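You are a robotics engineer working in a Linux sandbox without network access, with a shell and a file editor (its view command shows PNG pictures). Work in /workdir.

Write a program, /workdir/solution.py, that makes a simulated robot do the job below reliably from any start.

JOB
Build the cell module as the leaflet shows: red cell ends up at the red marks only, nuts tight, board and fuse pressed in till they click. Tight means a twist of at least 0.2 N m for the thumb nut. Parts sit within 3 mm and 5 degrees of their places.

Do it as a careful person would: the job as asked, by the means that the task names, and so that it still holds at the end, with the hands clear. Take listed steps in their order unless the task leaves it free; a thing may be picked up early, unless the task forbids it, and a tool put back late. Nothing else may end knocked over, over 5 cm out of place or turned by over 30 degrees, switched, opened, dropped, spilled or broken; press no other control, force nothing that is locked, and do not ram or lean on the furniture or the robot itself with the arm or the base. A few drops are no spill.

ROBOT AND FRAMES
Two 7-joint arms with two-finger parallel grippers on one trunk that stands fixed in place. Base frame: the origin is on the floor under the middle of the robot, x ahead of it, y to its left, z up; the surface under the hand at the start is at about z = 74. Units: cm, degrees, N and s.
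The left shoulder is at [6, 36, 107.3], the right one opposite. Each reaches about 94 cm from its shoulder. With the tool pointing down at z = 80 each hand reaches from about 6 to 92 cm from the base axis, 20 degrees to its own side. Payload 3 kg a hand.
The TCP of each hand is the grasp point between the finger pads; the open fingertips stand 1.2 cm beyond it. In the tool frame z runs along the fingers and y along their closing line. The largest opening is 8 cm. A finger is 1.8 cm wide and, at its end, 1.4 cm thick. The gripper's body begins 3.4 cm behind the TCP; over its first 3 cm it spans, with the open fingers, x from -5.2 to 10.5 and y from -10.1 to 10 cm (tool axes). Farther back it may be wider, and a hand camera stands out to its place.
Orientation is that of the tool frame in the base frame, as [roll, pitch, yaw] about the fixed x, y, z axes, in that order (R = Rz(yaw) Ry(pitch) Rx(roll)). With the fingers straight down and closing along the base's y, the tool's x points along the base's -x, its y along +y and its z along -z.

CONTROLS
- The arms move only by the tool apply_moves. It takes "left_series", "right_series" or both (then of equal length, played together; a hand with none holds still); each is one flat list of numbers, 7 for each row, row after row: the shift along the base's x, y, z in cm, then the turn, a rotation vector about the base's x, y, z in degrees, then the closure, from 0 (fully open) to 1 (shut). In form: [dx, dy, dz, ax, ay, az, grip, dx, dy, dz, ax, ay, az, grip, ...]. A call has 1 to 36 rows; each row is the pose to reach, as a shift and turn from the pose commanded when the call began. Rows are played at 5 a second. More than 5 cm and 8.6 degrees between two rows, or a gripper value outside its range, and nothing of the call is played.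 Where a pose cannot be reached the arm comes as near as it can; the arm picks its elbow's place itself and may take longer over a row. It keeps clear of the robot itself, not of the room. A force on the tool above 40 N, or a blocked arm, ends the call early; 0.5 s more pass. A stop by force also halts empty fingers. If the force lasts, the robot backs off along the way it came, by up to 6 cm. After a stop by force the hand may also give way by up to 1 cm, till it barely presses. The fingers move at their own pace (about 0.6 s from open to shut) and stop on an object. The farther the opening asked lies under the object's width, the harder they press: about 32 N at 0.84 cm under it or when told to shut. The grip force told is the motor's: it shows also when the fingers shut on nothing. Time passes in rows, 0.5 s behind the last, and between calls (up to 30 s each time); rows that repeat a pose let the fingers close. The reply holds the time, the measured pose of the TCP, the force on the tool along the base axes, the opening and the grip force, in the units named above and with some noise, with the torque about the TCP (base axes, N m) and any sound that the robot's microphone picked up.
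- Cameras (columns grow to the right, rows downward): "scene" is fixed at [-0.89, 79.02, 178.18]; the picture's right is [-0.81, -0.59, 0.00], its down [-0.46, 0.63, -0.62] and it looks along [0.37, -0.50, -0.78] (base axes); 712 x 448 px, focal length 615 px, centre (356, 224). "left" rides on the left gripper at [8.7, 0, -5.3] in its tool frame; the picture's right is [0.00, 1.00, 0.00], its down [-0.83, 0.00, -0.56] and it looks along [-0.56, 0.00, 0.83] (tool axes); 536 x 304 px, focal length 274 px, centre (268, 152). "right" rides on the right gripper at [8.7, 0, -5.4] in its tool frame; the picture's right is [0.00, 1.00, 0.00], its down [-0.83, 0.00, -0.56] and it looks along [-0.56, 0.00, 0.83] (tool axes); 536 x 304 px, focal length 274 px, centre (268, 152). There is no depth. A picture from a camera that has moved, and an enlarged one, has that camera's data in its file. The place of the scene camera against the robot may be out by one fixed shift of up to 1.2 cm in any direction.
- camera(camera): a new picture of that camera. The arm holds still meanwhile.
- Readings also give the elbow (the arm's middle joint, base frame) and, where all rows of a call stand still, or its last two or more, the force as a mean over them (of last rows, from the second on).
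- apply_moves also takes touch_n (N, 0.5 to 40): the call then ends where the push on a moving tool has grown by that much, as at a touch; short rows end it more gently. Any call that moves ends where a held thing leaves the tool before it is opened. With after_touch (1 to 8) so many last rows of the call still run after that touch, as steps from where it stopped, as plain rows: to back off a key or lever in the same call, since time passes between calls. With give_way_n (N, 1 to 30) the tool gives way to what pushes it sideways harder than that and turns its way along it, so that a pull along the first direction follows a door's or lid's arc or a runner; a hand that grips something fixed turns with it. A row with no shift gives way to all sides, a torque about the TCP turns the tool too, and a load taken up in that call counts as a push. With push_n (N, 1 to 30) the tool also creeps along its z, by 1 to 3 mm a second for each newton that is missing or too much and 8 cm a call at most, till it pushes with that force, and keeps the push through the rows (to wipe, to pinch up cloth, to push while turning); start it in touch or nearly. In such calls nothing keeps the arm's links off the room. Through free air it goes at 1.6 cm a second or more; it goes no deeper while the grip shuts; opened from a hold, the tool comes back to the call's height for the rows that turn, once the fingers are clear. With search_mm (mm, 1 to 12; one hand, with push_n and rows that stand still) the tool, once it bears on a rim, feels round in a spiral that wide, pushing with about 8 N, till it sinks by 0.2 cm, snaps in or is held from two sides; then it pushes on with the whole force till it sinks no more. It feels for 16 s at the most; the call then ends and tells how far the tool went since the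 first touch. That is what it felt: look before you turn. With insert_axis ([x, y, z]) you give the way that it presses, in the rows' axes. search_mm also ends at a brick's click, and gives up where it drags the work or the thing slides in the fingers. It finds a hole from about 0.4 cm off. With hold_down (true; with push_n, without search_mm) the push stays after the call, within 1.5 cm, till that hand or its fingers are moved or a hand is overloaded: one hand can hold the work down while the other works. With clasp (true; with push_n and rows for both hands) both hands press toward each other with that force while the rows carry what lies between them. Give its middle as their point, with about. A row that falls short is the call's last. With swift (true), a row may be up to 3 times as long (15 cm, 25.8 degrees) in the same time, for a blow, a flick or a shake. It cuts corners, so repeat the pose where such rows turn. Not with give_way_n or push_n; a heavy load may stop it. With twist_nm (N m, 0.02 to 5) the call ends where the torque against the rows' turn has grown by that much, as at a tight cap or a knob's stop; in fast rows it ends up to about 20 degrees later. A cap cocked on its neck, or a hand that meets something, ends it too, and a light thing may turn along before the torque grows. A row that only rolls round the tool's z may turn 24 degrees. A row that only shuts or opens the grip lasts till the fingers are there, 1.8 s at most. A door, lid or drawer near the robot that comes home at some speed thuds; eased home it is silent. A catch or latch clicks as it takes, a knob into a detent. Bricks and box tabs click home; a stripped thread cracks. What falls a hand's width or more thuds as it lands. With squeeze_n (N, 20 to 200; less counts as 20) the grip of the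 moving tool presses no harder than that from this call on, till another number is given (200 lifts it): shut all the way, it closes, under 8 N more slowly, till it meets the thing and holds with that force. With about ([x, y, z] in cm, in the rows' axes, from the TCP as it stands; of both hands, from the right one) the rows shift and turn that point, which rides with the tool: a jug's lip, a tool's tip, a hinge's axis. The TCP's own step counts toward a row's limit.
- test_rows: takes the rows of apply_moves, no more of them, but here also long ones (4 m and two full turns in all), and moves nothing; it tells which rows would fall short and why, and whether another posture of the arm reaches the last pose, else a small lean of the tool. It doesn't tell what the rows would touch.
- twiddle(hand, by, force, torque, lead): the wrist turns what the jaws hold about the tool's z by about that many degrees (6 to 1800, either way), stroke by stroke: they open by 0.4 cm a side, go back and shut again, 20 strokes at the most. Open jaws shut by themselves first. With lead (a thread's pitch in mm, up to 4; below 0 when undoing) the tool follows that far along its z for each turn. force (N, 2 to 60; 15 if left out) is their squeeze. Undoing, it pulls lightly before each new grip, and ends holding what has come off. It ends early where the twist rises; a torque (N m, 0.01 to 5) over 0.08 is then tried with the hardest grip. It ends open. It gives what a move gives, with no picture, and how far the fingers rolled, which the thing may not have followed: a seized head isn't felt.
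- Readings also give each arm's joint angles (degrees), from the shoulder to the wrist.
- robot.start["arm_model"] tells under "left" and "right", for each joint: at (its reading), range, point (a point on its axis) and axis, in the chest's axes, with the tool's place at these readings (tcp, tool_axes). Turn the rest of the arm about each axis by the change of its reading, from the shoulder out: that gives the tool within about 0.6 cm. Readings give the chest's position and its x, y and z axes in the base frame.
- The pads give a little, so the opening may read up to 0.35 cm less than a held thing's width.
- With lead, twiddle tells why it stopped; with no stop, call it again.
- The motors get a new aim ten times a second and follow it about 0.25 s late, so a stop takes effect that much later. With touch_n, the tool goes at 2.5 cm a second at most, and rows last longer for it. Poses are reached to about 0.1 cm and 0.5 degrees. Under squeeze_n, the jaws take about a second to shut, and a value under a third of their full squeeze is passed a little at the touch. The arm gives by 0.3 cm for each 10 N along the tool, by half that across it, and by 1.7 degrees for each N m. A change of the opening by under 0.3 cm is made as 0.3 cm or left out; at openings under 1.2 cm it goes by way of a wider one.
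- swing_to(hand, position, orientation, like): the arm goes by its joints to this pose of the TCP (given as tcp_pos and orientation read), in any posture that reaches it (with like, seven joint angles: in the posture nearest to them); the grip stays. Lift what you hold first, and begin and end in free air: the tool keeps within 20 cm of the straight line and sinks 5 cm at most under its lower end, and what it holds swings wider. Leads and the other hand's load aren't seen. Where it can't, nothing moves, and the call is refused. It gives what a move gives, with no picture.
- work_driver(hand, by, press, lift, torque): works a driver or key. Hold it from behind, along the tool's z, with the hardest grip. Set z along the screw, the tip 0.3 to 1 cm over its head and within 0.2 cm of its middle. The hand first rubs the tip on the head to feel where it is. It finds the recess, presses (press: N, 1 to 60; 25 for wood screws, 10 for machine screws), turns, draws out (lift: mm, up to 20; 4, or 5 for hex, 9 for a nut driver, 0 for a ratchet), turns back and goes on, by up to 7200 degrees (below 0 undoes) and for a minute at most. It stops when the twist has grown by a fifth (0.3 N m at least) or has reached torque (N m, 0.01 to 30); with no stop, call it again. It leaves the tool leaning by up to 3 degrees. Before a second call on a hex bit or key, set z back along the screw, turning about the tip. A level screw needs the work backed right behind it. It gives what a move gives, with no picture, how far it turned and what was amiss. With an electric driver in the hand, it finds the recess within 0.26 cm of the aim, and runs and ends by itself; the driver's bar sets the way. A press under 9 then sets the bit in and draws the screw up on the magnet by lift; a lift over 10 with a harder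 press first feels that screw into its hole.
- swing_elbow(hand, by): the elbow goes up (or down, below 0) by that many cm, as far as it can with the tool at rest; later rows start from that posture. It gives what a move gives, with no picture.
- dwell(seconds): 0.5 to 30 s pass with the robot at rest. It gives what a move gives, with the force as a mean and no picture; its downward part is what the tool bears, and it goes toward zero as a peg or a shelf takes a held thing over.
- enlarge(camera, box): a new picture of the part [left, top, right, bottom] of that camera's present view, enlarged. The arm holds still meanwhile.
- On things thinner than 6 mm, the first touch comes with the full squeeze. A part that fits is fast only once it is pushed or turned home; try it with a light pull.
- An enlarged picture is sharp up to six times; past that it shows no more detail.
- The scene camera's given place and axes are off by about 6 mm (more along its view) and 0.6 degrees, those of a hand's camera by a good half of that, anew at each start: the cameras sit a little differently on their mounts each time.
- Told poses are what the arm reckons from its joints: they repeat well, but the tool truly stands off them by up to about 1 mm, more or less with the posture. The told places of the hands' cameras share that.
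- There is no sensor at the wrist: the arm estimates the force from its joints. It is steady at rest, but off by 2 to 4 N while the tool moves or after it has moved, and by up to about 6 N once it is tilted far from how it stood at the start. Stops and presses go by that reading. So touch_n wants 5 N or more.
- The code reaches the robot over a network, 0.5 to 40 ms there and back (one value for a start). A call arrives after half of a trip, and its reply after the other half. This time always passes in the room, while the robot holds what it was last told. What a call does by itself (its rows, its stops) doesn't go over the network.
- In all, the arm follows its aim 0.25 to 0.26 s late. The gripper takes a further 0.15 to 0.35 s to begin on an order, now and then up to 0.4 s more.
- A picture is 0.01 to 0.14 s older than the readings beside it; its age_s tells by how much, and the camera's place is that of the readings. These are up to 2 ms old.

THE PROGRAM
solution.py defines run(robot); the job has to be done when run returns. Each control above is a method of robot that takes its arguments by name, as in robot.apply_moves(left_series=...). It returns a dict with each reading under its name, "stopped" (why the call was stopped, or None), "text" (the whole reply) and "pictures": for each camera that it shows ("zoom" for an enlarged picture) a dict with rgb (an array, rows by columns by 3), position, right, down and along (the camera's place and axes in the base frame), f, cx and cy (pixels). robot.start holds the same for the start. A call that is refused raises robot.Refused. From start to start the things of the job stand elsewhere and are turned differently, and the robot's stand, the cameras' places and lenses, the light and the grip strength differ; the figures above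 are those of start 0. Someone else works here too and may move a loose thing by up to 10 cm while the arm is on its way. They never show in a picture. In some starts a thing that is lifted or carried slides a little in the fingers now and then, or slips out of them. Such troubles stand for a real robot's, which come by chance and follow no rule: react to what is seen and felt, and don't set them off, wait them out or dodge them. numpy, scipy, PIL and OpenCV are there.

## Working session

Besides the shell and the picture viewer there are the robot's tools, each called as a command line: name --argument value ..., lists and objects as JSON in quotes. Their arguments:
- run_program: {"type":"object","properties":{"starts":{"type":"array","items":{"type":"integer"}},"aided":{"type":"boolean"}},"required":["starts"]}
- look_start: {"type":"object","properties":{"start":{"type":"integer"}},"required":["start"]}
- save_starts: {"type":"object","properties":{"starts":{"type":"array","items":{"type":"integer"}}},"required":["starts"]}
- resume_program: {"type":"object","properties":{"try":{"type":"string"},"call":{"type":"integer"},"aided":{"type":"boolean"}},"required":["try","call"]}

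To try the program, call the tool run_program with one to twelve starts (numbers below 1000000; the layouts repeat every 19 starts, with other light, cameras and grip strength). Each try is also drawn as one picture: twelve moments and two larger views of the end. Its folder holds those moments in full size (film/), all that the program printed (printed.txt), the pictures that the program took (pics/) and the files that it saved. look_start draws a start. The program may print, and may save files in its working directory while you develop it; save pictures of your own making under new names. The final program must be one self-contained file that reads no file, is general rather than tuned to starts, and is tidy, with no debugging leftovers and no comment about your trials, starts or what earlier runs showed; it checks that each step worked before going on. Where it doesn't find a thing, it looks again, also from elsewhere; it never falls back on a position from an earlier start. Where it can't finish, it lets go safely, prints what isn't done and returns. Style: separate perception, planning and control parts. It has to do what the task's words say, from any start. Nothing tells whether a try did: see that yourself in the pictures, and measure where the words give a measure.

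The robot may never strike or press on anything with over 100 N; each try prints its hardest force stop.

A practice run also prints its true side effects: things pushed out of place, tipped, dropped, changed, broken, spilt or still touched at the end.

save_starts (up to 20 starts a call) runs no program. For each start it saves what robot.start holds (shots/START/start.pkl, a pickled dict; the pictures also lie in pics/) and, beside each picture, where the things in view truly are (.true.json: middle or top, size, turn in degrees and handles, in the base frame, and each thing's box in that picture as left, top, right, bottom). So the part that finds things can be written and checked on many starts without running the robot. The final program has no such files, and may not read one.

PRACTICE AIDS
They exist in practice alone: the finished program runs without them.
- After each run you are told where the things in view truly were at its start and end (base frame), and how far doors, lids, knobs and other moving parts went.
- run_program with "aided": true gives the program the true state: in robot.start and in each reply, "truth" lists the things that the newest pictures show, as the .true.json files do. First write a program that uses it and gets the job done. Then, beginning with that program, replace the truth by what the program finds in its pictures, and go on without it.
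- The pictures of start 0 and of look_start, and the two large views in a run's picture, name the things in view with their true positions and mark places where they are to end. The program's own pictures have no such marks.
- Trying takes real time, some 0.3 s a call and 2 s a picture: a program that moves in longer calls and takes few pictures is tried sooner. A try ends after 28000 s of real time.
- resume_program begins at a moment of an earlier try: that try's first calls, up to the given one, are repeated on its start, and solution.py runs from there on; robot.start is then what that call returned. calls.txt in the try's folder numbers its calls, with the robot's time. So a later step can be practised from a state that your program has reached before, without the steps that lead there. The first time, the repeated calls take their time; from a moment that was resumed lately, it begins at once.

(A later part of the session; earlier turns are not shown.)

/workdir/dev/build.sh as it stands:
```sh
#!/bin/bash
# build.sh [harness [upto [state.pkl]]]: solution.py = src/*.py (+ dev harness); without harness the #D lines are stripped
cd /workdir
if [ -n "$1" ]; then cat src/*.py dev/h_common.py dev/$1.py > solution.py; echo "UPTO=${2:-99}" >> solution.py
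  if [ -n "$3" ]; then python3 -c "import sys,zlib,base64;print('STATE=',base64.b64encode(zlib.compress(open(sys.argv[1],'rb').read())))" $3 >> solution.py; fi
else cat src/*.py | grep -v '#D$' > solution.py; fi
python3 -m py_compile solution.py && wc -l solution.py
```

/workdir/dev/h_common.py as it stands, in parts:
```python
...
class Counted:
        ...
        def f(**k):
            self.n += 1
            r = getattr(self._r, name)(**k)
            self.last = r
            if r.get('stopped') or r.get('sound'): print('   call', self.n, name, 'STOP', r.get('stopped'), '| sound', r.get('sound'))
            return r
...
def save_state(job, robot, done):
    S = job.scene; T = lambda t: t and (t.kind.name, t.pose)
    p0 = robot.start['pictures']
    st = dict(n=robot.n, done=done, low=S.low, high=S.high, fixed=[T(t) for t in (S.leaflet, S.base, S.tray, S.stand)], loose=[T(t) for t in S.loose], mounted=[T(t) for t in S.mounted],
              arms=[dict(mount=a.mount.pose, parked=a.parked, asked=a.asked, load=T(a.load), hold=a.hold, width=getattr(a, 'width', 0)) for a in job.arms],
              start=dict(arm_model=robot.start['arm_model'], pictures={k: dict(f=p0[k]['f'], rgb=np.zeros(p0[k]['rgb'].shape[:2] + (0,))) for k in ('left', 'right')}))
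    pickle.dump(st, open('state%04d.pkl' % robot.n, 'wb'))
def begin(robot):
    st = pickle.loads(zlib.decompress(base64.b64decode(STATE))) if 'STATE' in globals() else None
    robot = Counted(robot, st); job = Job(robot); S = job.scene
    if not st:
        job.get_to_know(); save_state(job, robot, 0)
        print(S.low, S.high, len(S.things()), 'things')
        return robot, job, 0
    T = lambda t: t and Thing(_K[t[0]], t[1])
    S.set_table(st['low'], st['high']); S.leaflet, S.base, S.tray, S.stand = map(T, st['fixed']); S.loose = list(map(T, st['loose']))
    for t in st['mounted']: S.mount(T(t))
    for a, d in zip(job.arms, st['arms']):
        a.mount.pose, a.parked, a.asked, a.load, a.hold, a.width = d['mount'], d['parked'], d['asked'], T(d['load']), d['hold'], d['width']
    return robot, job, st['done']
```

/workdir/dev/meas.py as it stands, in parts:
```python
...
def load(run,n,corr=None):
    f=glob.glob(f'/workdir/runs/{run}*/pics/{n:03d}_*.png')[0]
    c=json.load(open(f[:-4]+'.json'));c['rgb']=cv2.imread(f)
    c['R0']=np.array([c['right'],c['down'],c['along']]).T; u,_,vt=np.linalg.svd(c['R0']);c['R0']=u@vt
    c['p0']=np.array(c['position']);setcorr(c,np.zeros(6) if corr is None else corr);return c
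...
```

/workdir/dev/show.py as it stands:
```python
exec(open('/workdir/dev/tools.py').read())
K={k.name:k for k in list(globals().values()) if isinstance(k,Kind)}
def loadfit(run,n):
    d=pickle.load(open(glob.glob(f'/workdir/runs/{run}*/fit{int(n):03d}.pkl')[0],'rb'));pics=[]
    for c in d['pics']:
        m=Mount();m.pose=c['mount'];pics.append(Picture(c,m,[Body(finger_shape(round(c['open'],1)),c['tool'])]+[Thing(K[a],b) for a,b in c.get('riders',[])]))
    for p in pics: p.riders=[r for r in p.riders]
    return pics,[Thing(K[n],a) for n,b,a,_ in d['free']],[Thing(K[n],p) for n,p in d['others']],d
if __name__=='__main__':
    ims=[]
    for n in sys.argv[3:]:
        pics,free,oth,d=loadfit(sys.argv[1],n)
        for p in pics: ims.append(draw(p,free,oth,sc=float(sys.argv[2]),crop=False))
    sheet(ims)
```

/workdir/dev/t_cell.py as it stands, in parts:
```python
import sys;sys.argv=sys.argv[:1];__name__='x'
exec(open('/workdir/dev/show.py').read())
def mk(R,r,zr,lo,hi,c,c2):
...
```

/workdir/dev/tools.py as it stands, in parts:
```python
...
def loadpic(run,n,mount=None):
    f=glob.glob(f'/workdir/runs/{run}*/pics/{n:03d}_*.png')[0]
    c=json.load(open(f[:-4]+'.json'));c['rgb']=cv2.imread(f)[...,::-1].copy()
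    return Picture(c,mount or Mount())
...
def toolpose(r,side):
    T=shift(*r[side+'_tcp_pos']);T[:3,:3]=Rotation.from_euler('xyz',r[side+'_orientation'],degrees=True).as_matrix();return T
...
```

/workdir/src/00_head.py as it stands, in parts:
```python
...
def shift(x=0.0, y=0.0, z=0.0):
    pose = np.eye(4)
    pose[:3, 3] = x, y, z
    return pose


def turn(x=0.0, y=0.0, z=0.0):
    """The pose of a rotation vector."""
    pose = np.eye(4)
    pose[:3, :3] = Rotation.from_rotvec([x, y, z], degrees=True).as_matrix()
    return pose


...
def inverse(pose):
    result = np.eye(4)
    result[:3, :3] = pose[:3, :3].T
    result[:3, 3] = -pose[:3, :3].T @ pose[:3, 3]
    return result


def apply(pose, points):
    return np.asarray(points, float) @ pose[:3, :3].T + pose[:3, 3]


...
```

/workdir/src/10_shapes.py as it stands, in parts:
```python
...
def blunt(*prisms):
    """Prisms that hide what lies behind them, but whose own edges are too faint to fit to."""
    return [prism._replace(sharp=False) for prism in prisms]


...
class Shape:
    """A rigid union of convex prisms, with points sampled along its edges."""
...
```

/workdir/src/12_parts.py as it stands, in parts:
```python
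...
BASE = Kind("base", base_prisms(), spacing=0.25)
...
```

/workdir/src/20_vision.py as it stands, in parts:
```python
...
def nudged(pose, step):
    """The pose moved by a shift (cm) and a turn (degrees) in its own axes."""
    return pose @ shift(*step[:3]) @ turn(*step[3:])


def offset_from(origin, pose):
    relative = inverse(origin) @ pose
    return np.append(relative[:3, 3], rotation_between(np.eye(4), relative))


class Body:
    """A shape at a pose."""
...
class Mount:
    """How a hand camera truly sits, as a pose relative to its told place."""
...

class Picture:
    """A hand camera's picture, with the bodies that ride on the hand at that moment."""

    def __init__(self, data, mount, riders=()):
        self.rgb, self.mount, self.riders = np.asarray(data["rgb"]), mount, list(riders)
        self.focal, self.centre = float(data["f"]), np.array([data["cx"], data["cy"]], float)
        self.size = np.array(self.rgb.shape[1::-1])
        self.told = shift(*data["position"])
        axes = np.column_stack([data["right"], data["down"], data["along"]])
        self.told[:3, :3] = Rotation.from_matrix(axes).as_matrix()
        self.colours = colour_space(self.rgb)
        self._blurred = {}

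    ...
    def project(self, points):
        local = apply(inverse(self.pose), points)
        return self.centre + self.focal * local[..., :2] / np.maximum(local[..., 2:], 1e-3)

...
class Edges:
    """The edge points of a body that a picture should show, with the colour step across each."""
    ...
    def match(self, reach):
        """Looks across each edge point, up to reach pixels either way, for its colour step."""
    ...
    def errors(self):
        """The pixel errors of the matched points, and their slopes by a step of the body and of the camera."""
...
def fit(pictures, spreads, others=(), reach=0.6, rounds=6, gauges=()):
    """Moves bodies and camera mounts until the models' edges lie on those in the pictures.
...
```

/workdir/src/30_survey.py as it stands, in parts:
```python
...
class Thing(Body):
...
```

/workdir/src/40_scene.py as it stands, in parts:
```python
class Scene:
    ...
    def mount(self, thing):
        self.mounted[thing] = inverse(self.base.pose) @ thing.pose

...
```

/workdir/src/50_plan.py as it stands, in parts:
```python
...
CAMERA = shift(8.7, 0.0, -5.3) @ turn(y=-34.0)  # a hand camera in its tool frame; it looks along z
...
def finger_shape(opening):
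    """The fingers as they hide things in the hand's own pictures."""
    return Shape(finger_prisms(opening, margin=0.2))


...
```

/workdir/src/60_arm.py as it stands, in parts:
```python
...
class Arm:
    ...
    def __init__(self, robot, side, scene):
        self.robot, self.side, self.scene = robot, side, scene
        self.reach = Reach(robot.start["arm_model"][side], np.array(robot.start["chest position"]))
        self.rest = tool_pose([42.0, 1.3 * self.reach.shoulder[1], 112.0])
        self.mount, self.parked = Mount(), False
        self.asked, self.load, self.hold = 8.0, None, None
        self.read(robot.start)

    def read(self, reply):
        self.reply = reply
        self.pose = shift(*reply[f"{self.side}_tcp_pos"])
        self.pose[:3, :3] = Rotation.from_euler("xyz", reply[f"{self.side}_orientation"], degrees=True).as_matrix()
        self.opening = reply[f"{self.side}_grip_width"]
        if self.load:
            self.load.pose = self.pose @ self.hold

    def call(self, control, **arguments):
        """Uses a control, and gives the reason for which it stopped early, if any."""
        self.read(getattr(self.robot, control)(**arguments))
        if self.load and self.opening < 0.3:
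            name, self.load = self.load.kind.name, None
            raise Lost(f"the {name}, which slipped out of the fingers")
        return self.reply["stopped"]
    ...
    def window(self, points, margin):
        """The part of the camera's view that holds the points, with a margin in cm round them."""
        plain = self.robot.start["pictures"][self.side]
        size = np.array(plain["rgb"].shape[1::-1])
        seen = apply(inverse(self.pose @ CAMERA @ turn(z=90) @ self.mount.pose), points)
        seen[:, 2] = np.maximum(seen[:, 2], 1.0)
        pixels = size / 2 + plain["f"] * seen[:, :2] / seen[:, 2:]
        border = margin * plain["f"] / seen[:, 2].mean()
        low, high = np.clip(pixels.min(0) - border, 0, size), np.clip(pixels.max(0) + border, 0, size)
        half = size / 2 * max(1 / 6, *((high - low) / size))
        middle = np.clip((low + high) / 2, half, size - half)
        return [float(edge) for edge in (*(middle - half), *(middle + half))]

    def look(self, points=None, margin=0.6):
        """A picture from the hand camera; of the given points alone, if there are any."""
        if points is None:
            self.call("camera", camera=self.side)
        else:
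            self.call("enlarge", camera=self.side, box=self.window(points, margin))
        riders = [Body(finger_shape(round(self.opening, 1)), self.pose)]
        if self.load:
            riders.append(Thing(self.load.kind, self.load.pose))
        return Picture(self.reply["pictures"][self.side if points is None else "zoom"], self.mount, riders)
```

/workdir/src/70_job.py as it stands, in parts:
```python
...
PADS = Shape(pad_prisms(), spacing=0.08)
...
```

```bash
cd /workdir; python3 - <<'EOF'
def sub(f,a,b):
    s=open(f).read();assert s.count(a)==1,(f,a,s.count(a));open(f,'w').write(s.replace(a,b))
s=open('src/60_arm.py').read()
a=s.index('    def look(');s=s[:a]+'''    def look(self, points=None, margin=0.6):
        """A picture from the hand camera; of the given points alone, if there are any."""
        if points is None:
            data = self.robot.camera(camera=self.side)["pictures"][self.side]
        else:
            data = self.robot.enlarge(camera=self.side, box=self.window(points, margin))["pictures"]["zoom"]
        self.settle(told_pose(data) @ inverse(self.camera))
        riders = [Body(finger_shape(round(self.opening, 1)), self.pose)]
        if self.load:
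            riders.append(Thing(self.load.kind, self.load.pose))
        return Picture(data, self.mount, riders)
'''
s=s.replace('''        self.read(robot.start)

    def read(self, reply):
        self.reply = reply
        self.pose = shift(*reply[f"{self.side}_tcp_pos"])
        self.pose[:3, :3] = Rotation.from_euler("xyz", reply[f"{self.side}_orientation"], degrees=True).as_matrix()
        self.opening = reply[f"{self.side}_grip_width"]
        if self.load:
            self.load.pose = self.pose @ self.hold
''','''        self.read(robot.start)
        plain = robot.start["pictures"][side]
        self.camera = inverse(self.pose) @ told_pose(plain)
        self.focal, self.view_size = plain["f"], np.array(plain["rgb"].shape[1::-1])

    def read(self, reply):
        self.reply, self.opening = reply, reply[f"{self.side}_grip_width"]
        pose = shift(*reply[f"{self.side}_tcp_pos"])
        pose[:3, :3] = Rotation.from_euler("xyz", reply[f"{self.side}_orientation"], degrees=True).as_matrix()
        self.settle(pose)

    def settle(self, pose):
        self.pose = pose
        if self.load:
            self.load.pose = pose @ self.hold
''').replace('''        plain = self.robot.start["pictures"][self.side]
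        size = np.array(plain["rgb"].shape[1::-1])
        seen = apply(inverse(self.pose @ CAMERA @ turn(z=90) @ self.mount.pose), points)''','''        size, seen = self.view_size, apply(inverse(self.pose @ self.camera @ self.mount.pose), points)''').replace('''plain["f"] *''','''self.focal *''')
open('src/60_arm.py','w').write(s)
sub('src/20_vision.py','''        self.told = shift(*data["position"])
        axes = np.column_stack([data["right"], data["down"], data["along"]])
        self.told[:3, :3] = Rotation.from_matrix(axes).as_matrix()
''','''        self.told = told_pose(data)
''')
sub('src/20_vision.py','''class Picture:''','''def told_pose(data):
    """Where a picture's camera is said to be; it looks along its z."""
    pose = shift(*data["position"])
    pose[:3, :3] = Rotation.from_matrix(np.column_stack([data["right"], data["down"], data["along"]])).as_matrix()
    return pose


class Picture:''')
sub('dev/h_common.py',"dict(f=p0[k]['f'], rgb=","dict(f=p0[k]['f'], position=[0,0,0], right=[1,0,0], down=[0,1,0], along=[0,0,1], rgb=")
sub('dev/h_common.py',"dict(mount=a.mount.pose,","dict(mount=a.mount.pose, camera=a.camera,")
sub('dev/h_common.py',"        a.mount.pose, a.parked","        a.camera = d['camera']\n        a.mount.pose, a.parked")
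EOF
dev/build.sh h2 16
```

```text
1750 solution.py
```

run_program --starts '[4]' --aided true

```text
start 4: the program crashed; ended at 36 s after 30 calls; force stops 0; side effects: none; picture: runs/015_start4/film.png
truly, at the start (base frame, cm): battery base middle [65.0, -2.4, 79.4], turned -86.0 degrees; battery cell middle [58.2, 27.6, 77.9], turned 97.0 degrees; battery cell middle [48.8, 22.3, 77.9], turned 144.0 degrees; battery cell middle [63.7, 24.2, 77.9], turned -169.0 degrees; battery cell middle [53.2, 26.9, 77.9], turned -122.0 degrees; battery cell middle [47.8, 30.3, 77.9], turned -75.0 degrees; battery cell middle [59.2, 19.6, 77.9], turned -28.0 degrees; battery cell middle [51.4, 9.9, 77.5], turned 143.0 degrees; battery cell middle [77.1, 31.4, 77.5], turned -56.0 degrees; battery cell middle [49.3, 18.4, 77.9], turned 113.0 degrees; battery cell middle [64.2, 20.3, 77.9], turned 160.0 degrees; battery cell middle [53.7, 23.0, 77.9], turned -153.0 degrees; battery cell middle [48.3, 26.3, 77.9], turned -106.0 degrees; battery cell middle [57.7, 31.5, 77.9], turned -59.0 degrees; long contact strip middle [43.9, -15.6, 74.7], turned -92.0 degrees; short contact strip middle [54.0, -27.7, 74.7], turned 109.0 degrees
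truly, at the end (base frame, cm): battery base middle [65.0, -2.4, 79.4], turned -86.0 degrees; battery cell middle [58.2, 27.6, 77.9], turned 97.0 degrees; battery cell middle [48.8, 22.3, 77.9], turned 144.0 degrees; battery cell middle [63.7, 24.2, 77.9], turned -169.0 degrees; battery cell middle [53.2, 26.9, 77.9], turned -122.0 degrees; battery cell middle [47.8, 30.3, 77.9], turned -75.0 degrees; battery cell middle [59.2, 19.6, 77.9], turned -28.0 degrees; battery cell middle [51.4, 9.9, 77.5], turned 143.0 degrees; battery cell middle [77.1, 31.4, 77.5], turned -56.0 degrees; battery cell middle [49.3, 18.4, 77.9], turned 113.0 degrees; battery cell middle [64.2, 20.3, 77.9], turned 160.0 degrees; battery cell middle [53.7, 23.0, 77.9], turned -153.0 degrees; battery cell middle [48.3, 26.3, 77.9], turned -106.0 degrees; battery cell middle [57.7, 31.5, 77.9], turned -59.0 degrees; long contact strip middle [43.9, -15.6, 74.7], turned -92.0 degrees; short contact strip middle [54.0, -27.7, 74.7], turned 109.0 degrees
Traceback (most recent call last):
  File "solution.py", line 1743, in run
    t0=time.time();robot,job,done=begin(robot)
                                  ~~~~~^^^^^^^
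  File "solution.py", line 1732, in begin
    job.get_to_know(); save_state(job, robot, 0)
    ~~~~~~~~~~~~~~~^^
  File "solution.py", line 1532, in get_to_know
    self.calibrate(arm)
    ~~~~~~~~~~~~~~^^^^^
  File "solution.py", line 1508, in calibrate
    for picture in self.view_from(arm, [tool_pose(spot, easy + spin)], outline(base)):
                   ~~~~~~~~~~~~~~^^^^^^^^^^^^^^^^^^^^^^^^^^^^^^^^^^^^^^^^^^^^^^^^^^^^
  File "solution.py", line 1487, in view_from
    pictures.append(arm.look(points))
                    ~~~~~~~~^^^^^^^^
  File "solution.py", line 1447, in look
    data = self.robot.enlarge(camera=self.side, box=self.window(points, margin))["pictures"]["zoom"]
                                                    ~~~~~~~~~~~^^^^^^^^^^^^^^^^
  File "solution.py", line 1436, in window
    border = margin * plain["f"] / seen[:, 2].mean()
                      ^^^^^
NameError: name 'plain' is not defined. Did you mean: 'gain'?
```

```bash
cd /workdir; sed -i 's/border = margin \* plain\["f"\] \//border = margin * self.focal \//' src/60_arm.py; python3 -m pyflakes --version 2>&1 | head -1; cat > dev/lint.py <<'EOF'
import sys,symtable,builtins,ast,re
src=open('/workdir/solution.py').read();top=symtable.symtable(src,'s','exec')
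G={s.get_name() for s in top.get_symbols() if s.is_assigned() or s.is_imported() or s.is_namespace()}|set(dir(builtins))|{'STATE'}
def walk(t):
    for s in t.get_symbols():
        if s.is_global() and s.is_referenced() and s.get_name() not in G: print('UNDEFINED',s.get_name(),'in',t.get_name(),t.get_lineno())
    for c in t.get_children(): walk(c)
walk(top)
tree=ast.parse(src);defs={n.name for n in ast.walk(tree) if isinstance(n,(ast.FunctionDef,ast.ClassDef))}
stores={n.attr for n in ast.walk(tree) if isinstance(n,ast.Attribute) and isinstance(n.ctx,ast.Store)}|{n.id for n in ast.walk(tree) if isinstance(n,ast.Name)}
fields=set(re.findall(r'\w+',' '.join(re.findall(r'namedtuple\("\w+", "([^"]*)"',src))))
for n in ast.walk(tree):
    if isinstance(n,ast.Attribute) and isinstance(n.value,ast.Name) and n.value.id in('self','arm','scene','seat','move','job') and n.attr not in defs|stores|fields|{'_replace'}: print('ATTR?',n.value.id,n.attr,n.lineno)
if len(sys.argv)>1:
    for name in sorted((G-set(dir(builtins)))|defs):
        if len(re.findall(r'\b'+name+r'\b',src))<2 and not name.startswith('__'): print('UNUSED',name)
EOF
sed -i 's/python3 -m py_compile solution.py \&\& wc -l solution.py/python3 dev\/lint.py; wc -l solution.py/' dev/build.sh; dev/build.sh h2 16
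```

```text
python3.13: No module named pyflakes
1750 solution.py
```

run_program --starts '[4]' --aided true

```text
start 4: the program ran to its end; ended at 286 s after 221 calls; force stops 0; side effects: pack cell7 is still touched; picture: runs/016_start4/film.png
truly, at the start (base frame, cm): battery base middle [65.0, -2.4, 79.4], turned -86.0 degrees; battery cell middle [58.2, 27.6, 77.9], turned 97.0 degrees; battery cell middle [48.8, 22.3, 77.9], turned 144.0 degrees; battery cell middle [63.7, 24.2, 77.9], turned -169.0 degrees; battery cell middle [53.2, 26.9, 77.9], turned -122.0 degrees; battery cell middle [47.8, 30.3, 77.9], turned -75.0 degrees; battery cell middle [59.2, 19.6, 77.9], turned -28.0 degrees; battery cell middle [51.4, 9.9, 77.5], turned 143.0 degrees; battery cell middle [77.1, 31.4, 77.5], turned -56.0 degrees; battery cell middle [49.3, 18.4, 77.9], turned 113.0 degrees; battery cell middle [64.2, 20.3, 77.9], turned 160.0 degrees; battery cell middle [53.7, 23.0, 77.9], turned -153.0 degrees; battery cell middle [48.3, 26.3, 77.9], turned -106.0 degrees; battery cell middle [57.7, 31.5, 77.9], turned -59.0 degrees; long contact strip middle [43.9, -15.6, 74.7], turned -92.0 degrees; short contact strip middle [54.0, -27.7, 74.7], turned 109.0 degrees
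truly, at the end (base frame, cm): battery base middle [65.1, -2.4, 79.4], turned -86.0 degrees; battery cell middle [63.4, -5.0, 78.2], turned 72.0 degrees; battery cell middle [62.8, 2.4, 78.2], turned 133.0 degrees; battery cell middle [63.7, -9.9, 78.2], turned 150.0 degrees; battery cell middle [53.2, 26.9, 77.9], turned -122.0 degrees; battery cell middle [47.8, 30.3, 77.9], turned -75.0 degrees; battery cell middle [59.2, 19.6, 77.9], turned -28.0 degrees; battery cell middle [62.7, 4.6, 79.7], turned 176.0 degrees; battery cell middle [77.1, 31.4, 77.5], turned -56.0 degrees; battery cell middle [63.2, -2.5, 78.2], turned 103.0 degrees; battery cell middle [64.2, 20.3, 77.9], turned 160.0 degrees; battery cell middle [63.5, -7.5, 78.2], turned -179.0 degrees; battery cell middle [63.0, 0.0, 78.2], turned -132.0 degrees; battery cell middle [57.7, 31.5, 77.9], turned -59.0 degrees; long contact strip middle [43.9, -15.6, 74.7], turned -92.0 degrees; short contact strip middle [54.0, -27.7, 74.7], turned 109.0 degrees
 hand): the force on the tool changed by as much as was asked; the commanded pose now lies on the row's line, as far along as the tool got | sound None
  seat True 0.02 [-1.9, -1.1, 1.0] [-0.04  0.04]
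== 4 cell 3 of the long row call 152 real 120
  [21]  look cell strange 0.0 share 0.73 [-0.07  0.23 -0.01] [48.32 26.43 77.89]
  gripped left 2.03 [0.  0.  3.4] (None, 2.1, -60, 0.0, 0.0, 0.0, 0.0, 0.0) [0.02 0.   0.05]
  [22]  place base 1 0.67 [ 0.12 -0.01  0.01  0.   -0.   -0.03]
  [23]  hold 0.75 [-0.01 -0.05 -0.02] [ 0.38 -0.57  0.  ]
  [24]  place base 1 0.62 [-0.12  0.    0.   -0.01 -0.01  0.04]
   call 174 apply_moves STOP stopped in row 9 (left hand): the force on the tool changed by as much as was asked; the commanded pose now lies on the row's line, as far along as the tool got | sound None
  seat True 0.03 [-2.0, -1.9, 0.1] [-0.03  0.01]
== 5 cell 2 of the long row call 176 real 139
  [25]  look cell strange 0.0 share 0.72 [-0.16  0.15 -0.02] [48.86 22.42 77.86]
  gripped left 2.03 [ 0.   0.  -3.4] (None, 2.1, -75, 0.0, 0.0, 0.0, 0.0, 0.0) [ 0.02 -0.05 -0.02]
  [26]  place base 1 0.68 [ 0.09 -0.02  0.   -0.    0.   -0.18]
  [27]  hold 0.76 [ 0.04 -0.04 -0.02] [ 0.49  0.52 -0.01]
  [28]  place base 1 0.52 [-0.08  0.03  0.01 -0.   -0.    0.18]
   call 198 apply_moves STOP stopped in row 9 (left hand): the force on the tool changed by as much as was asked; the commanded pose now lies on the row's line, as far along as the tool got | sound None
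  seat True -0.00 [-0.3, -1.3, -0.2] [-0.05  0.02]
== 6 cell 1 of the long row call 200 real 156
  [29]  look cell strange 0.0 share 0.97 [-0.04  0.25 -0.03] [51.59  9.97 77.47]
  gripped left 2.03 [0.  0.  3.4] (None, 2.1, -120, 0.0, 0.0, 0.0, 0.0, 0.0) [ 0.07 -0.   -0.01]
  [30]  place base 1 0.58 [ 0.12 -0.01  0.   -0.    0.   -0.13]
  [31]  hold 0.61 [ 0.02 -0.04 -0.11] [0.29 0.23 0.01]
  [32]  place base 1 0.49 [-0.11  0.02  0.01 -0.   -0.    0.13]
   call 221 apply_moves STOP stopped in row 6 (left hand): the force on the tool changed by as much as was asked; the commanded pose now lies on the row's line, as far along as the tool got | sound None
  seat True 1.59 [-0.8, -1.2, 0.1] [-0.03 -0.17]
Traceback (most recent call last):
  File "solution.py", line 1746, in run
    try: job.install(seat)
         ~~~~~~~~~~~^^^^^^
  File "solution.py", line 1684, in install
    self.deliver(move)
    ~~~~~~~~~~~~^^^^^^
  File "solution.py", line 1672, in deliver
    raise Lost("the seat")
<run_path>.Lost: the seat
```

```bash
cd /workdir; grep -v STOP runs/016_start4/printed.txt | head -32 | cut -c1-200; python3 dev/show.py 016 1.4 2 3 4 30 31 32
```

```text
  [1]  [2]calibrated right 3 0.65 [np.float64(0.94), np.float64(0.95), np.float64(0.95)] [ 0.32  0.19  0.71  0.15 -0.22 -0.14] [64.94 -2.44 74.08] -86.31350877102145 0.2529611183346401
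  [3]  [4]calibrated left 3 0.63 [np.float64(0.94), np.float64(0.96), np.float64(0.96)] [ 0.14 -0.47 -0.32 -0.9  -0.51 -0.17] [65.15 -2.36 74.06] -86.08582368840722 0.03000459090565052
[ 40.   -50.33] [93.67 53.33] 24 things
== 0 cell 7 of the long row call 56 real 51
  [5]  look cell strange 0.0 share 0.73 [-0.23  0.15 -0.04] [63.69 24.37 77.89]
  gripped left 2.03 [0.  0.  3.4] (None, 2.1, -45, 0.0, 0.0, 0.0, 0.0, 0.0) [ 0.   -0.02 -0.06]
  [6]  place base 1 0.52 [-0.19 -0.24  0.01  0.   -0.    0.13]
  [7]  hold 0.92 [-0.02 -0.04  0.  ] [ 0.46 -0.41 -0.  ]
  [8]  place base 1 0.57 [-0.13  0.03 -0.01 -0.   -0.    0.05]
  seat False -0.02 [-4.0, -0.5, 2.9] [ 0. -0.]
== 1 cell 6 of the long row call 80 real 71
  [9]  look cell strange 0.0 share 0.76 [-0.13  0.17 -0.  ] [53.82 23.1  77.87]
  gripped left 2.03 [ 0.   0.  -3.4] (None, 2.1, -60, 0.0, 0.0, 0.0, 0.0, 0.0) [ 0.08 -0.04 -0.02]
  [10]  place base 1 0.56 [ 0.13  0.    0.01  0.   -0.    0.12]
  [11]  hold 0.84 [ 0.01 -0.06 -0.  ] [ 0.57  0.18 -0.  ]
  [12]  place base 1 0.61 [-0.12  0.01  0.03 -0.   -0.01  0.01]
  seat True -0.01 [-1.5, -1.2, 0.4] [-0.02 -0.04]
== 2 cell 5 of the long row call 104 real 87
  [13]  look cell strange 0.0 share 0.98 [-0.17  0.17 -0.02] [58.26 27.71 77.89]
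  gripped left 2.03 [0.  0.  3.4] (None, 2.1, -60, 0.0, 0.0, 0.0, 0.0, 0.0) [ 0.04  0.01 -0.03]
  [14]  place base 1 0.63 [ 0.11 -0.    0.02  0.   -0.    0.04]
  [15]  hold 0.91 [ 0.07 -0.02 -0.02] [0.19 0.17 0.  ]
  [16]  place base 1 0.61 [-0.11  0.02  0.01 -0.01 -0.01  0.03]
  seat False 0.02 [-2.2, 0.5, 3.9] [-0.03  0.04]
== 3 cell 4 of the long row call 128 real 103
  [17]  look cell strange 0.0 share 0.85 [-0.08  0.23 -0.02] [49.37 18.5  77.87]
  gripped left 2.03 [ 0.   0.  -3.4] (None, 2.1, -75, 0.0, 0.0, 0.0, 0.0, 0.0) [ 0.03 -0.04  0.06]
  [18]  place base 1 0.67 [ 0.11 -0.01  0.02  0.   -0.   -0.13]
  [19]  hold 0.72 [ 0.01 -0.05 -0.04] [ 0.44  0.22 -0.01]
  [20]  place base 1 0.60 [-0.11  0.    0.01 -0.   -0.    0.09]
  seat True 0.02 [-1.9, -1.1, 1.0] [-0.04  0.04]
== 4 cell 3 of the long row call 152 real 120
```

View /workdir/v/a.png

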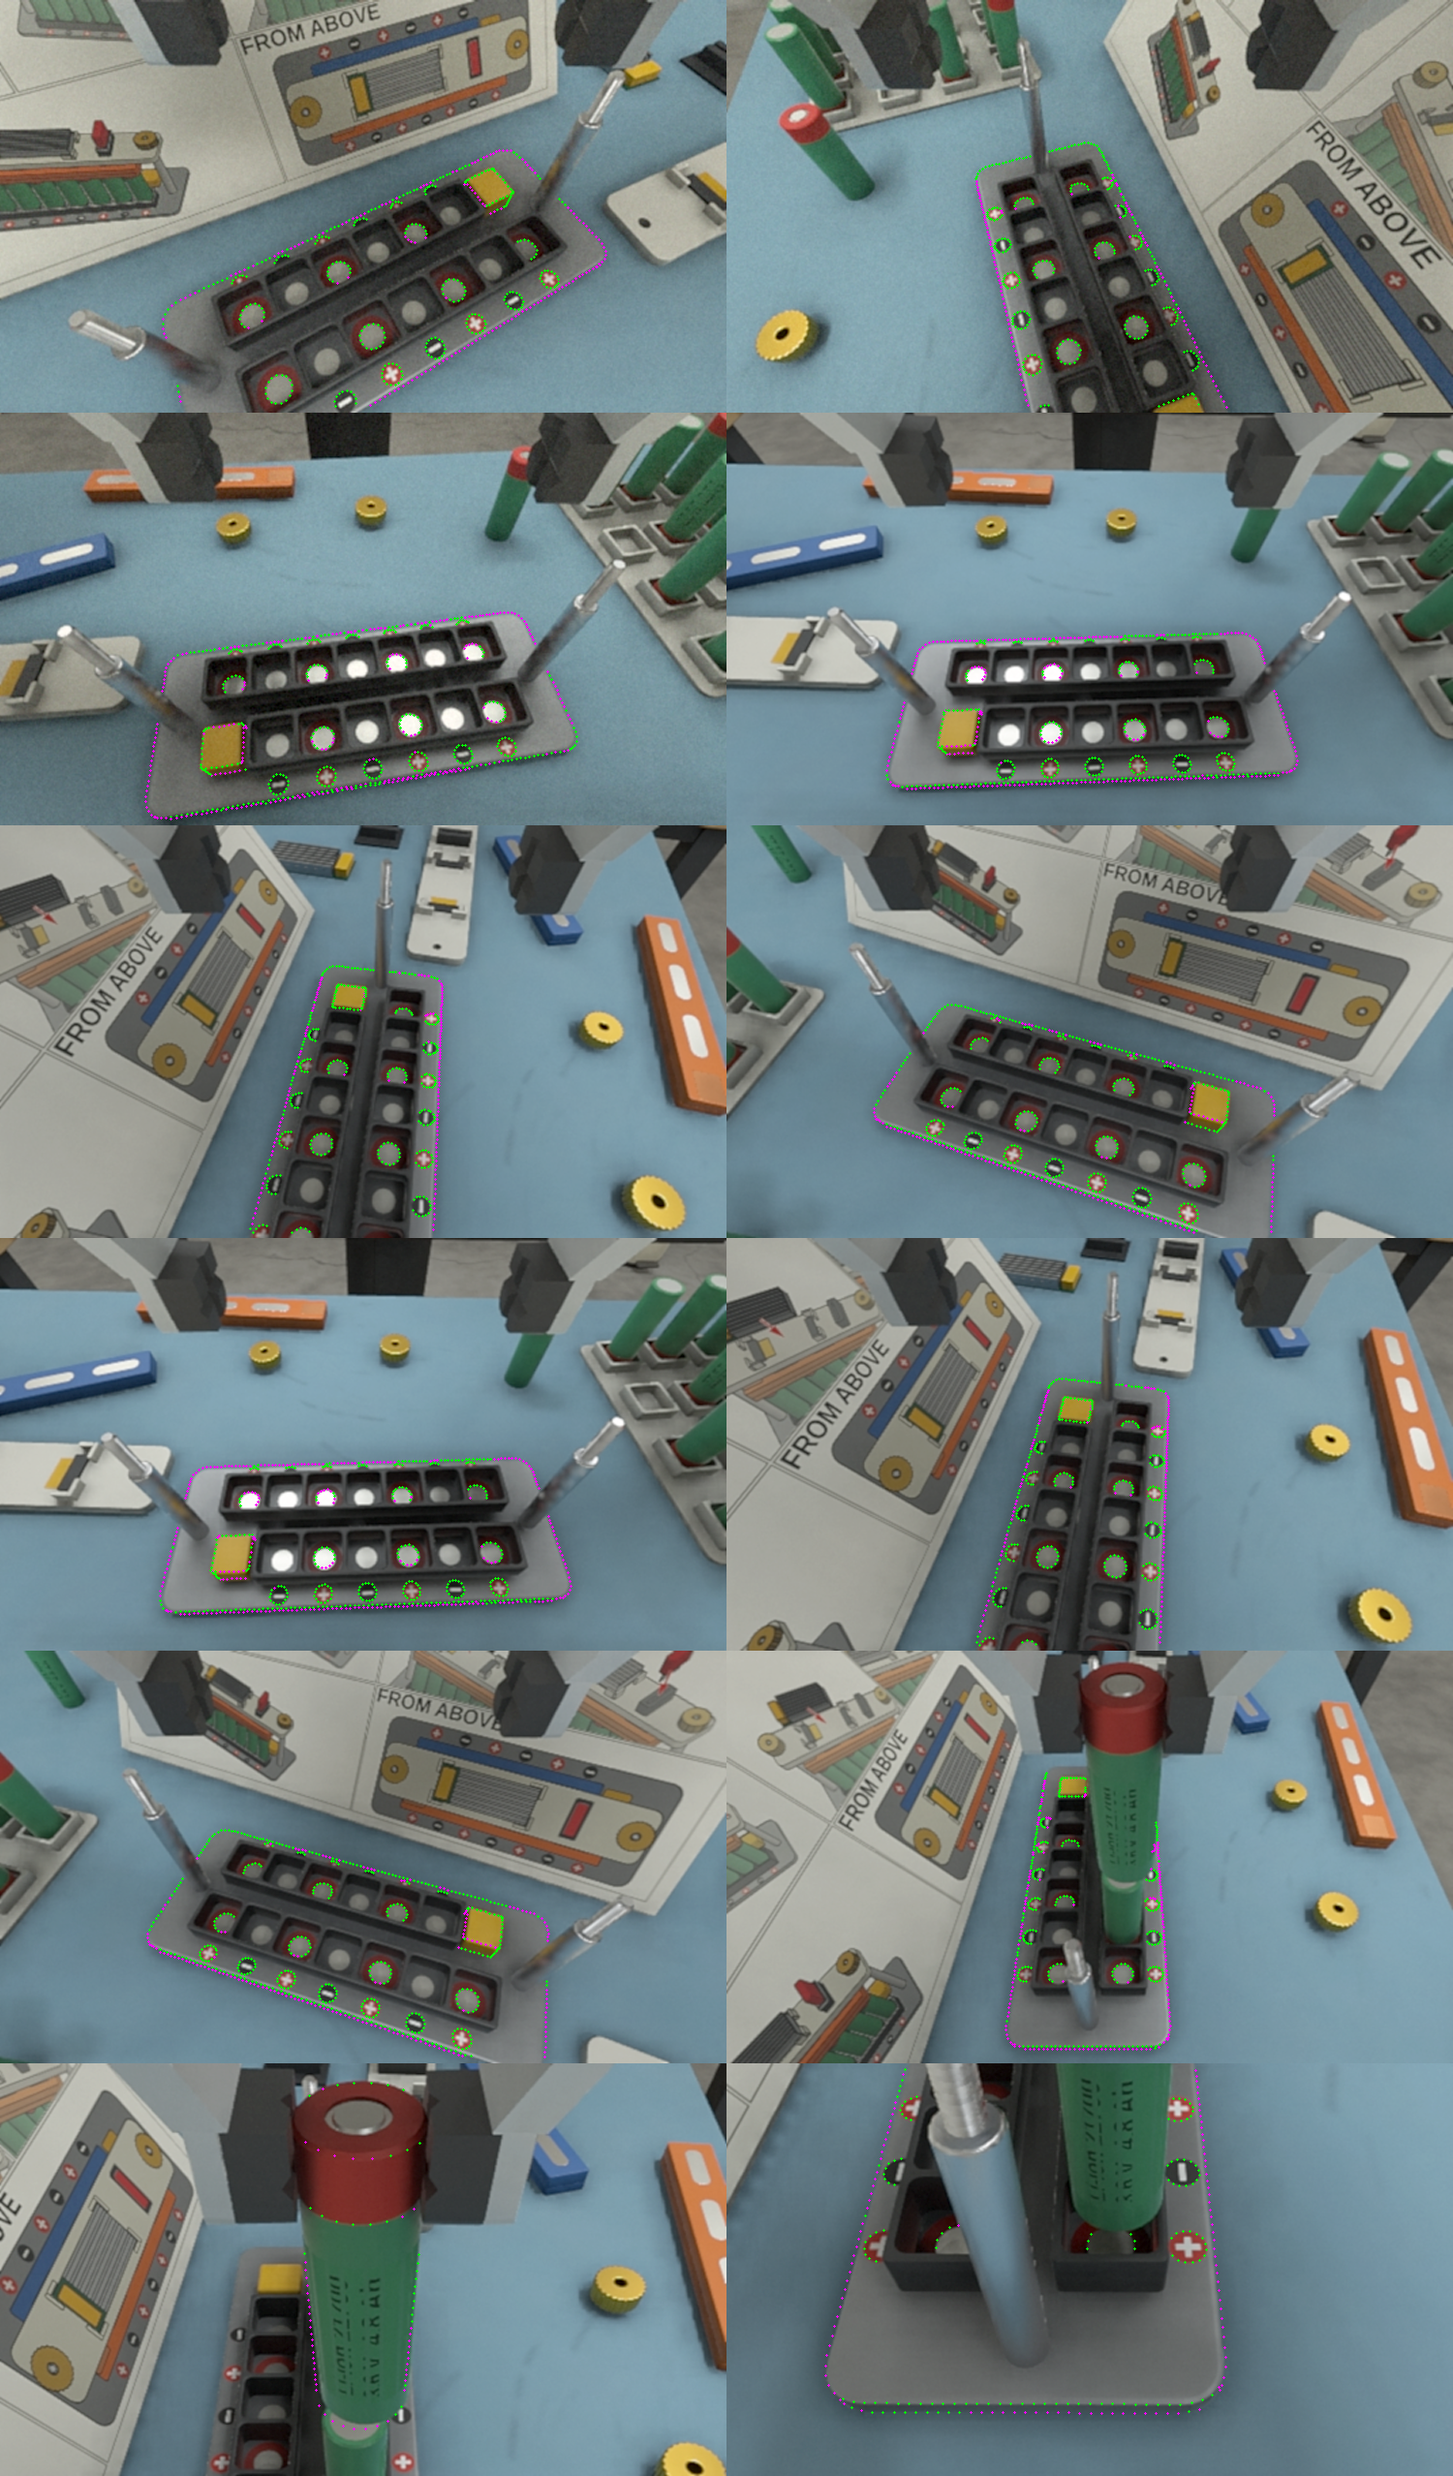

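```bash
cd /workdir; python3 - <<'EOF'
import pickle
for s in range(0,19,2):
    st=pickle.load(open(f'shots/{s}/start.pkl','rb'));print(s,[(k,v['f'],v['cx'],v['cy']) for k,v in st['pictures'].items()])
EOF
cat > dev/t_ba.py <<'EOF'
import sys;A=sys.argv[1:];__name__='x'
exec(open('/workdir/dev/show.py').read())
def ba(items,bodies,m,lens=True,wob=(.03,.04),it=6,reach0=5):
    """items: (picture, body, others, is_gauge). unknowns: mount6, df,k1,dcx,dcy, bodies, wobbles"""
    L=np.zeros(4);n=10+6*len(bodies)+6*len(items);X=np.zeros(n);Wb=[np.eye(4) for _ in items];told=[p.told for p,*_ in items]
    pri=np.concatenate([1/np.square([.5,.5,1,1,1,1]),1/np.square([.03,.05,.02,.02] if lens is True else lens)]+[1/np.square([1,1,.3,.2,.2,2])]*len(bodies)+[1/np.square([1e-3]*6 if g else [wob[0]]*3+[wob[1]]*3) for *_,g in items])
    for k in range(it):
        reach=max(2.5,reach0*.7**k);Js=[];Es=[];Ws=[];ids=[]
        for i,(p,b,o,g) in enumerate(items):
            e=Edges(p,b,o);e.match(reach+abs(L).sum()*100);er,jb,jc=e.errors();u=(e.targets-p.centre)/p.focal;J=np.zeros((len(er),n))
            J[:,:6]=jc;r=(u*e.normals).sum(1)*p.focal;J[:,6]=r;J[:,7]=r*(u**2).sum(1);J[:,8:10]=e.normals*p.focal
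            if not g: J[:,10+6*bodies.index(b):][:,:6]=jb
            J[:,10+6*len(bodies)+6*i:][:,:6]=jc;Js.append(J);Es.append(er-J[:,6:10]@L);Ws.append(e.found*e.trust/1.);ids+=[i]*len(er)
        J=np.vstack(Js);er=np.concatenate(Es);w0=np.concatenate(Ws);x=np.zeros(n)
        for soft in(2,1,.8,.6):
            w=w0/(1+((er-J@x)/(soft*reach/2.5))**2)**2;H=J.T@(J*w[:,None])+np.diag(pri);x=np.linalg.solve(H,J.T@(w*er)-pri*X)
        X+=x;m.pose=nudged(m.pose,x[:6]);L+=x[6:10]
        for j,b in enumerate(bodies): b.pose=nudged(b.pose,x[10+6*j:][:6])
        for i,(p,*_) in enumerate(items): p.told=told[i]@m.pose@nudged(np.eye(4),X[10+6*len(bodies)+6*i:][:6])@inverse(m.pose)
    for (p,*_),t in zip(items,told): p.told=t
    print('mount',offset_from(np.eye(4),m.pose),'lens',L,'sd',np.sqrt(np.diag(np.linalg.inv(H))[:10]),'med',np.median(abs(er-J@x)[w0>0]).round(3),[b.position for b in bodies])
    return X[10+6*len(bodies):].reshape(-1,6)
def gather(run,fits,gauge_pics):
    items=[];m=Mount();B=None
    for n in fits:
        pics,free,oth,d=loadfit(run,n)
        if B is None: B=free[0];m.pose=pics[0].mount.pose
        for p in pics: p.mount=m;items.append((p,B,[o for o in oth if o.kind is not BASE],False))
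    cam=pickle.load(open(sorted(glob.glob(f'/workdir/runs/{run}*/state*.pkl'))[0],'rb'))['arms'][0]['camera']
    for n in gauge_pics:
        p=loadpic(run,n,m);items.append((p,Body(PADS,p.told@inverse(cam)),[],True))
    return items,B,m
if A:
  g=[int(f.split('/')[-1][:3]) for f in sorted(glob.glob('/workdir/runs/016*/pics/*_left.png'))];g=[n for n in g if 40<n<57];print(g)
  for lens in ([1e-6]*4,[.03,1e-6,1e-6,1e-6],[.03,.05,1e-6,1e-6]):
    items,B,m=gather('016',[4,6,8,10,12,14,16,18,20,22,24,26,28],g);W=ba(items,[B],m,lens)
  print(W[:9])
EOF
time python3 dev/t_ba.py 1
```

```text
0 [('scene', 615.4, 356.0, 224.0), ('right', 273.5, 268.0, 152.0), ('left', 273.5, 268.0, 152.0)]
2 [('scene', 615.4, 356.0, 224.0), ('right', 273.5, 268.0, 152.0), ('left', 273.5, 268.0, 152.0)]
4 [('scene', 615.4, 356.0, 224.0), ('right', 273.5, 268.0, 152.0), ('left', 273.5, 268.0, 152.0)]
6 [('scene', 615.4, 356.0, 224.0), ('right', 273.5, 268.0, 152.0), ('left', 273.5, 268.0, 152.0)]
8 [('scene', 615.4, 356.0, 224.0), ('right', 273.5, 268.0, 152.0), ('left', 273.5, 268.0, 152.0)]
10 [('scene', 580.2, 356.0, 224.0), ('right', 273.5, 268.0, 152.0), ('left', 273.5, 268.0, 152.0)]
12 [('scene', 607.4, 356.0, 224.0), ('right', 273.5, 268.0, 152.0), ('left', 273.5, 268.0, 152.0)]
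14 [('scene', 559.1, 356.0, 224.0), ('right', 273.5, 268.0, 152.0), ('left', 273.5, 268.0, 152.0)]
16 [('scene', 615.4, 356.0, 224.0), ('right', 273.5, 268.0, 152.0), ('left', 273.5, 268.0, 152.0)]
18 [('scene', 521.6, 356.0, 224.0), ('right', 273.5, 268.0, 152.0), ('left', 273.5, 268.0, 152.0)]
[55]
mount [ 0.148 -0.376 -0.316 -0.566 -0.538 -0.102] lens [0. 0. 0. 0.] sd [0.025 0.017 0.008 0.055 0.091 0.096 0.    0.    0.    0.   ] med 0.452 [array([65.185, -2.304, 74.009])]
mount [ 0.136 -0.363 -0.374 -0.499 -0.491 -0.149] lens [0.006 0.    0.    0.   ] sd [0.025 0.017 0.024 0.058 0.091 0.094 0.002 0.    0.    0.   ] med 0.481 [array([65.185, -2.314, 73.976])]
mount [ 0.138 -0.358 -0.405 -0.492 -0.501 -0.135] lens [0.005 0.007 0.    0.   ] sd [0.025 0.018 0.032 0.059 0.092 0.095 0.002 0.004 0.    0.   ] med 0.516 [array([65.184, -2.311, 73.985])]
[[-0.022 -0.014  0.013  0.007 -0.015 -0.006]
 [ 0.025 -0.012 -0.017  0.004  0.022 -0.004]
 [ 0.013  0.052  0.016 -0.043  0.011 -0.004]
 [ 0.017 -0.022 -0.003  0.017  0.013  0.003]
 [-0.004  0.051  0.003 -0.022  0.002 -0.008]
 [-0.008 -0.02  -0.005  0.016 -0.006 -0.003]
 [-0.018  0.031  0.018 -0.016 -0.01   0.001]
 [-0.002 -0.017 -0.001  0.013 -0.002  0.001]
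 [-0.029  0.028  0.012 -0.005 -0.016  0.009]]
real	0m3.599s
user	0m5.577s
sys	0m0.176s
```

```bash
cd /workdir; cat > /tmp/t.py <<'EOF'
import sys;sys.argv=sys.argv[:1]
exec(open('/workdir/dev/t_ba.py').read())
P=BASE.shape.prisms
g=[int(f.split('/')[-1][:3]) for f in sorted(glob.glob('/workdir/runs/016*/pics/*_left.png'))];print(g)
g=[n for n in g if 40<n<=56]
full=BASE.shape;no=Shape(blunt(P[0])+P[1:],.12);marks=Shape([p if p.paint in('red','black') else blunt(p)[0] for p in P],.12)
for nm,sh in (('full',full),('no outline',no),('marks',marks)):
  for fits in ([4],[4,6,8,10,12,14,16,18,20,22,24,26,28]):
    items,B,m=gather('016',fits,g);B.shape=sh
    pics,free,oth,d=loadfit('016',7);print(nm,len(fits),end=' ');W=ba(items,[B],m,[1e-6]*4)
    r=[]
    for n in (7,11,15,19):
        pics,free,oth,d=loadfit('016',n);pics[0].mount=m;c=free[0];s=fit(pics,{c:[.3,.3,.3,3,3,3]},oth,reach=.2);h=inverse(pics[0].riders[0].pose)@c.pose;e=apply(h,[(0,0,3.5),(0,0,-3.5)]);r.append(e[np.argsort(e[:,2])])
    print('      cell ends',np.mean(r,0).ravel())
EOF
time python3 /tmp/t.py; grep -n "camera\|enlarge" runs/016*/calls.txt | sed -n 8,24p | tr '\n' ' '
```

```text
[0, 3, 12, 15, 19, 55, 60, 64, 69, 99, 126, 154, 180, 207, 233]
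full 1 mount [ 0.16  -0.475 -0.316 -0.906 -0.561 -0.058] lens [ 0. -0.  0.  0.] sd [0.049 0.019 0.009 0.08  0.179 0.166 0.    0.    0.    0.   ] med 0.447 [array([65.153, -2.352, 74.064])]
      cell ends [ 0.051  0.026 -0.178  0.081 -0.115  6.82 ]
full 13 mount [ 0.148 -0.376 -0.316 -0.566 -0.538 -0.102] lens [0. 0. 0. 0.] sd [0.025 0.017 0.008 0.055 0.091 0.096 0.    0.    0.    0.   ] med 0.452 [array([65.185, -2.304, 74.009])]
      cell ends [ 0.008  0.022 -0.186  0.079 -0.118  6.812]
no outline 1 mount [ 0.132 -0.455 -0.316 -0.848 -0.466 -0.147] lens [ 0. -0.  0.  0.] sd [0.054 0.02  0.009 0.079 0.195 0.188 0.    0.    0.    0.   ] med 0.389 [array([65.15 , -2.351, 74.07 ])]
      cell ends [ 0.046  0.022 -0.184  0.077 -0.115  6.814]
no outline 13 mount [ 0.125 -0.253 -0.278 -0.305 -0.448 -0.033] lens [0. 0. 0. 0.] sd [0.025 0.025 0.012 0.064 0.089 0.103 0.    0.    0.    0.   ] med 0.355 [array([65.193, -2.342, 74.006])]
      cell ends [-0.081  0.009 -0.188  0.021 -0.118  6.809]
marks 1 mount [ 0.153 -0.46  -0.316 -0.856 -0.542 -0.102] lens [ 0.  0. -0.  0.] sd [0.055 0.02  0.009 0.084 0.2   0.185 0.    0.    0.    0.   ] med 0.401 [array([65.151, -2.35 , 74.04 ])]
      cell ends [ 0.048  0.025 -0.181  0.08  -0.115  6.817]
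marks 13 mount [ 0.13  -0.336 -0.309 -0.466 -0.465 -0.077] lens [0. 0. 0. 0.] sd [0.025 0.021 0.009 0.063 0.093 0.101 0.    0.    0.    0.   ] med 0.308 [array([65.188, -2.315, 73.991])]
      cell ends [-0.019  0.014 -0.187  0.062 -0.117  6.811]
28:28 24.3 s camera 31:31 35.8 s enlarge 32:32 35.9 s camera 35:35 39.7 s enlarge 36:36 39.7 s camera 39:39 43.5 s enlarge 40:40 43.6 s camera 47:47 56.3 s enlarge 48:48 56.4 s camera 51:51 60.2 s enlarge 52:52 60.2 s camera 55:55 64.0 s enlarge 56:56 64.1 s camera 60:60 88.1 s camera 61:61 88.3 s enlarge 70:70 99.8 s enlarge 73:73 101.1 s enlarge 
real	0m4.894s
user	0m7.611s
sys	0m0.144s
```

```bash
cd /workdir; cat > /tmp/t.py <<'EOF'
import sys;sys.argv=sys.argv[:1]
exec(open('/workdir/dev/t_ba.py').read())
st=pickle.load(open(sorted(glob.glob('/workdir/runs/016*/state*.pkl'))[0],'rb'));N=CAMERA@turn(z=90)
for a in st['arms']: print(offset_from(N,a['camera']),offset_from(N,a['camera']@a['mount']))
for s in range(8):
    S=pickle.load(open(f'/workdir/shots/{s}/start.pkl','rb'));print(s,[offset_from(N,inverse(toolpose(S,sd))@told_pose(S['pictures'][sd])) for sd in('left','right')])
p=loadpic('016',55);p.mount.pose=st['arms'][0]['mount'];b=Body(PADS,p.told@inverse(st['arms'][0]['camera']))
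print(p.project(apply(b.pose,[(.88,4.96,-.39),(.88,-4.96,-.39)])),N)
EOF
python3 /tmp/t.py
```

```text
[-0.035  0.211  0.028 -0.226 -0.016  0.098] [ 0.108 -0.262 -0.289 -1.124 -0.526 -0.075]
[-0.045  0.006 -0.044 -0.203 -0.073  0.08 ] [ 0.277  0.198  0.665 -0.053 -0.295 -0.06 ]
0 [array([ 0.105, -0.025, -0.144, -0.199, -0.088, -0.045]), array([ 0.045,  0.127,  0.062, -0.146, -0.108, -0.043])]
1 [array([-0.03 , -0.041, -0.172, -0.283,  0.041, -0.062]), array([ 0.07 ,  0.091,  0.025, -0.281,  0.037, -0.091])]
2 [array([ 0.065,  0.227,  0.021, -0.237,  0.012, -0.023]), array([-0.125,  0.033,  0.022, -0.241,  0.045, -0.077])]
3 [array([ 0.043,  0.257,  0.336, -0.172, -0.023,  0.028]), array([-0.1  ,  0.044,  0.006, -0.164,  0.016, -0.008])]
4 [array([-0.035,  0.211,  0.028, -0.226, -0.016,  0.098]), array([-0.045,  0.006, -0.044, -0.203, -0.073,  0.08 ])]
5 [array([ 0.185,  0.109, -0.035, -0.192,  0.02 ,  0.009]), array([-0.04 ,  0.102,  0.045, -0.151, -0.016,  0.011])]
6 [array([ 0.125,  0.197,  0.012, -0.213, -0.073, -0.066]), array([-0.12 ,  0.086,  0.196, -0.23 , -0.042, -0.079])]
7 [array([-0.07 , -0.002, -0.122, -0.2  ,  0.013,  0.092]), array([ 0.065,  0.033, -0.014, -0.27 ,  0.023,  0.079])]
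[[421.766 271.634]
 [113.829 269.975]] [[ 0.    -0.829 -0.559  8.7  ]
 [ 1.     0.     0.     0.   ]
 [ 0.    -0.559  0.829 -5.3  ]
 [ 0.     0.     0.     1.   ]]
```

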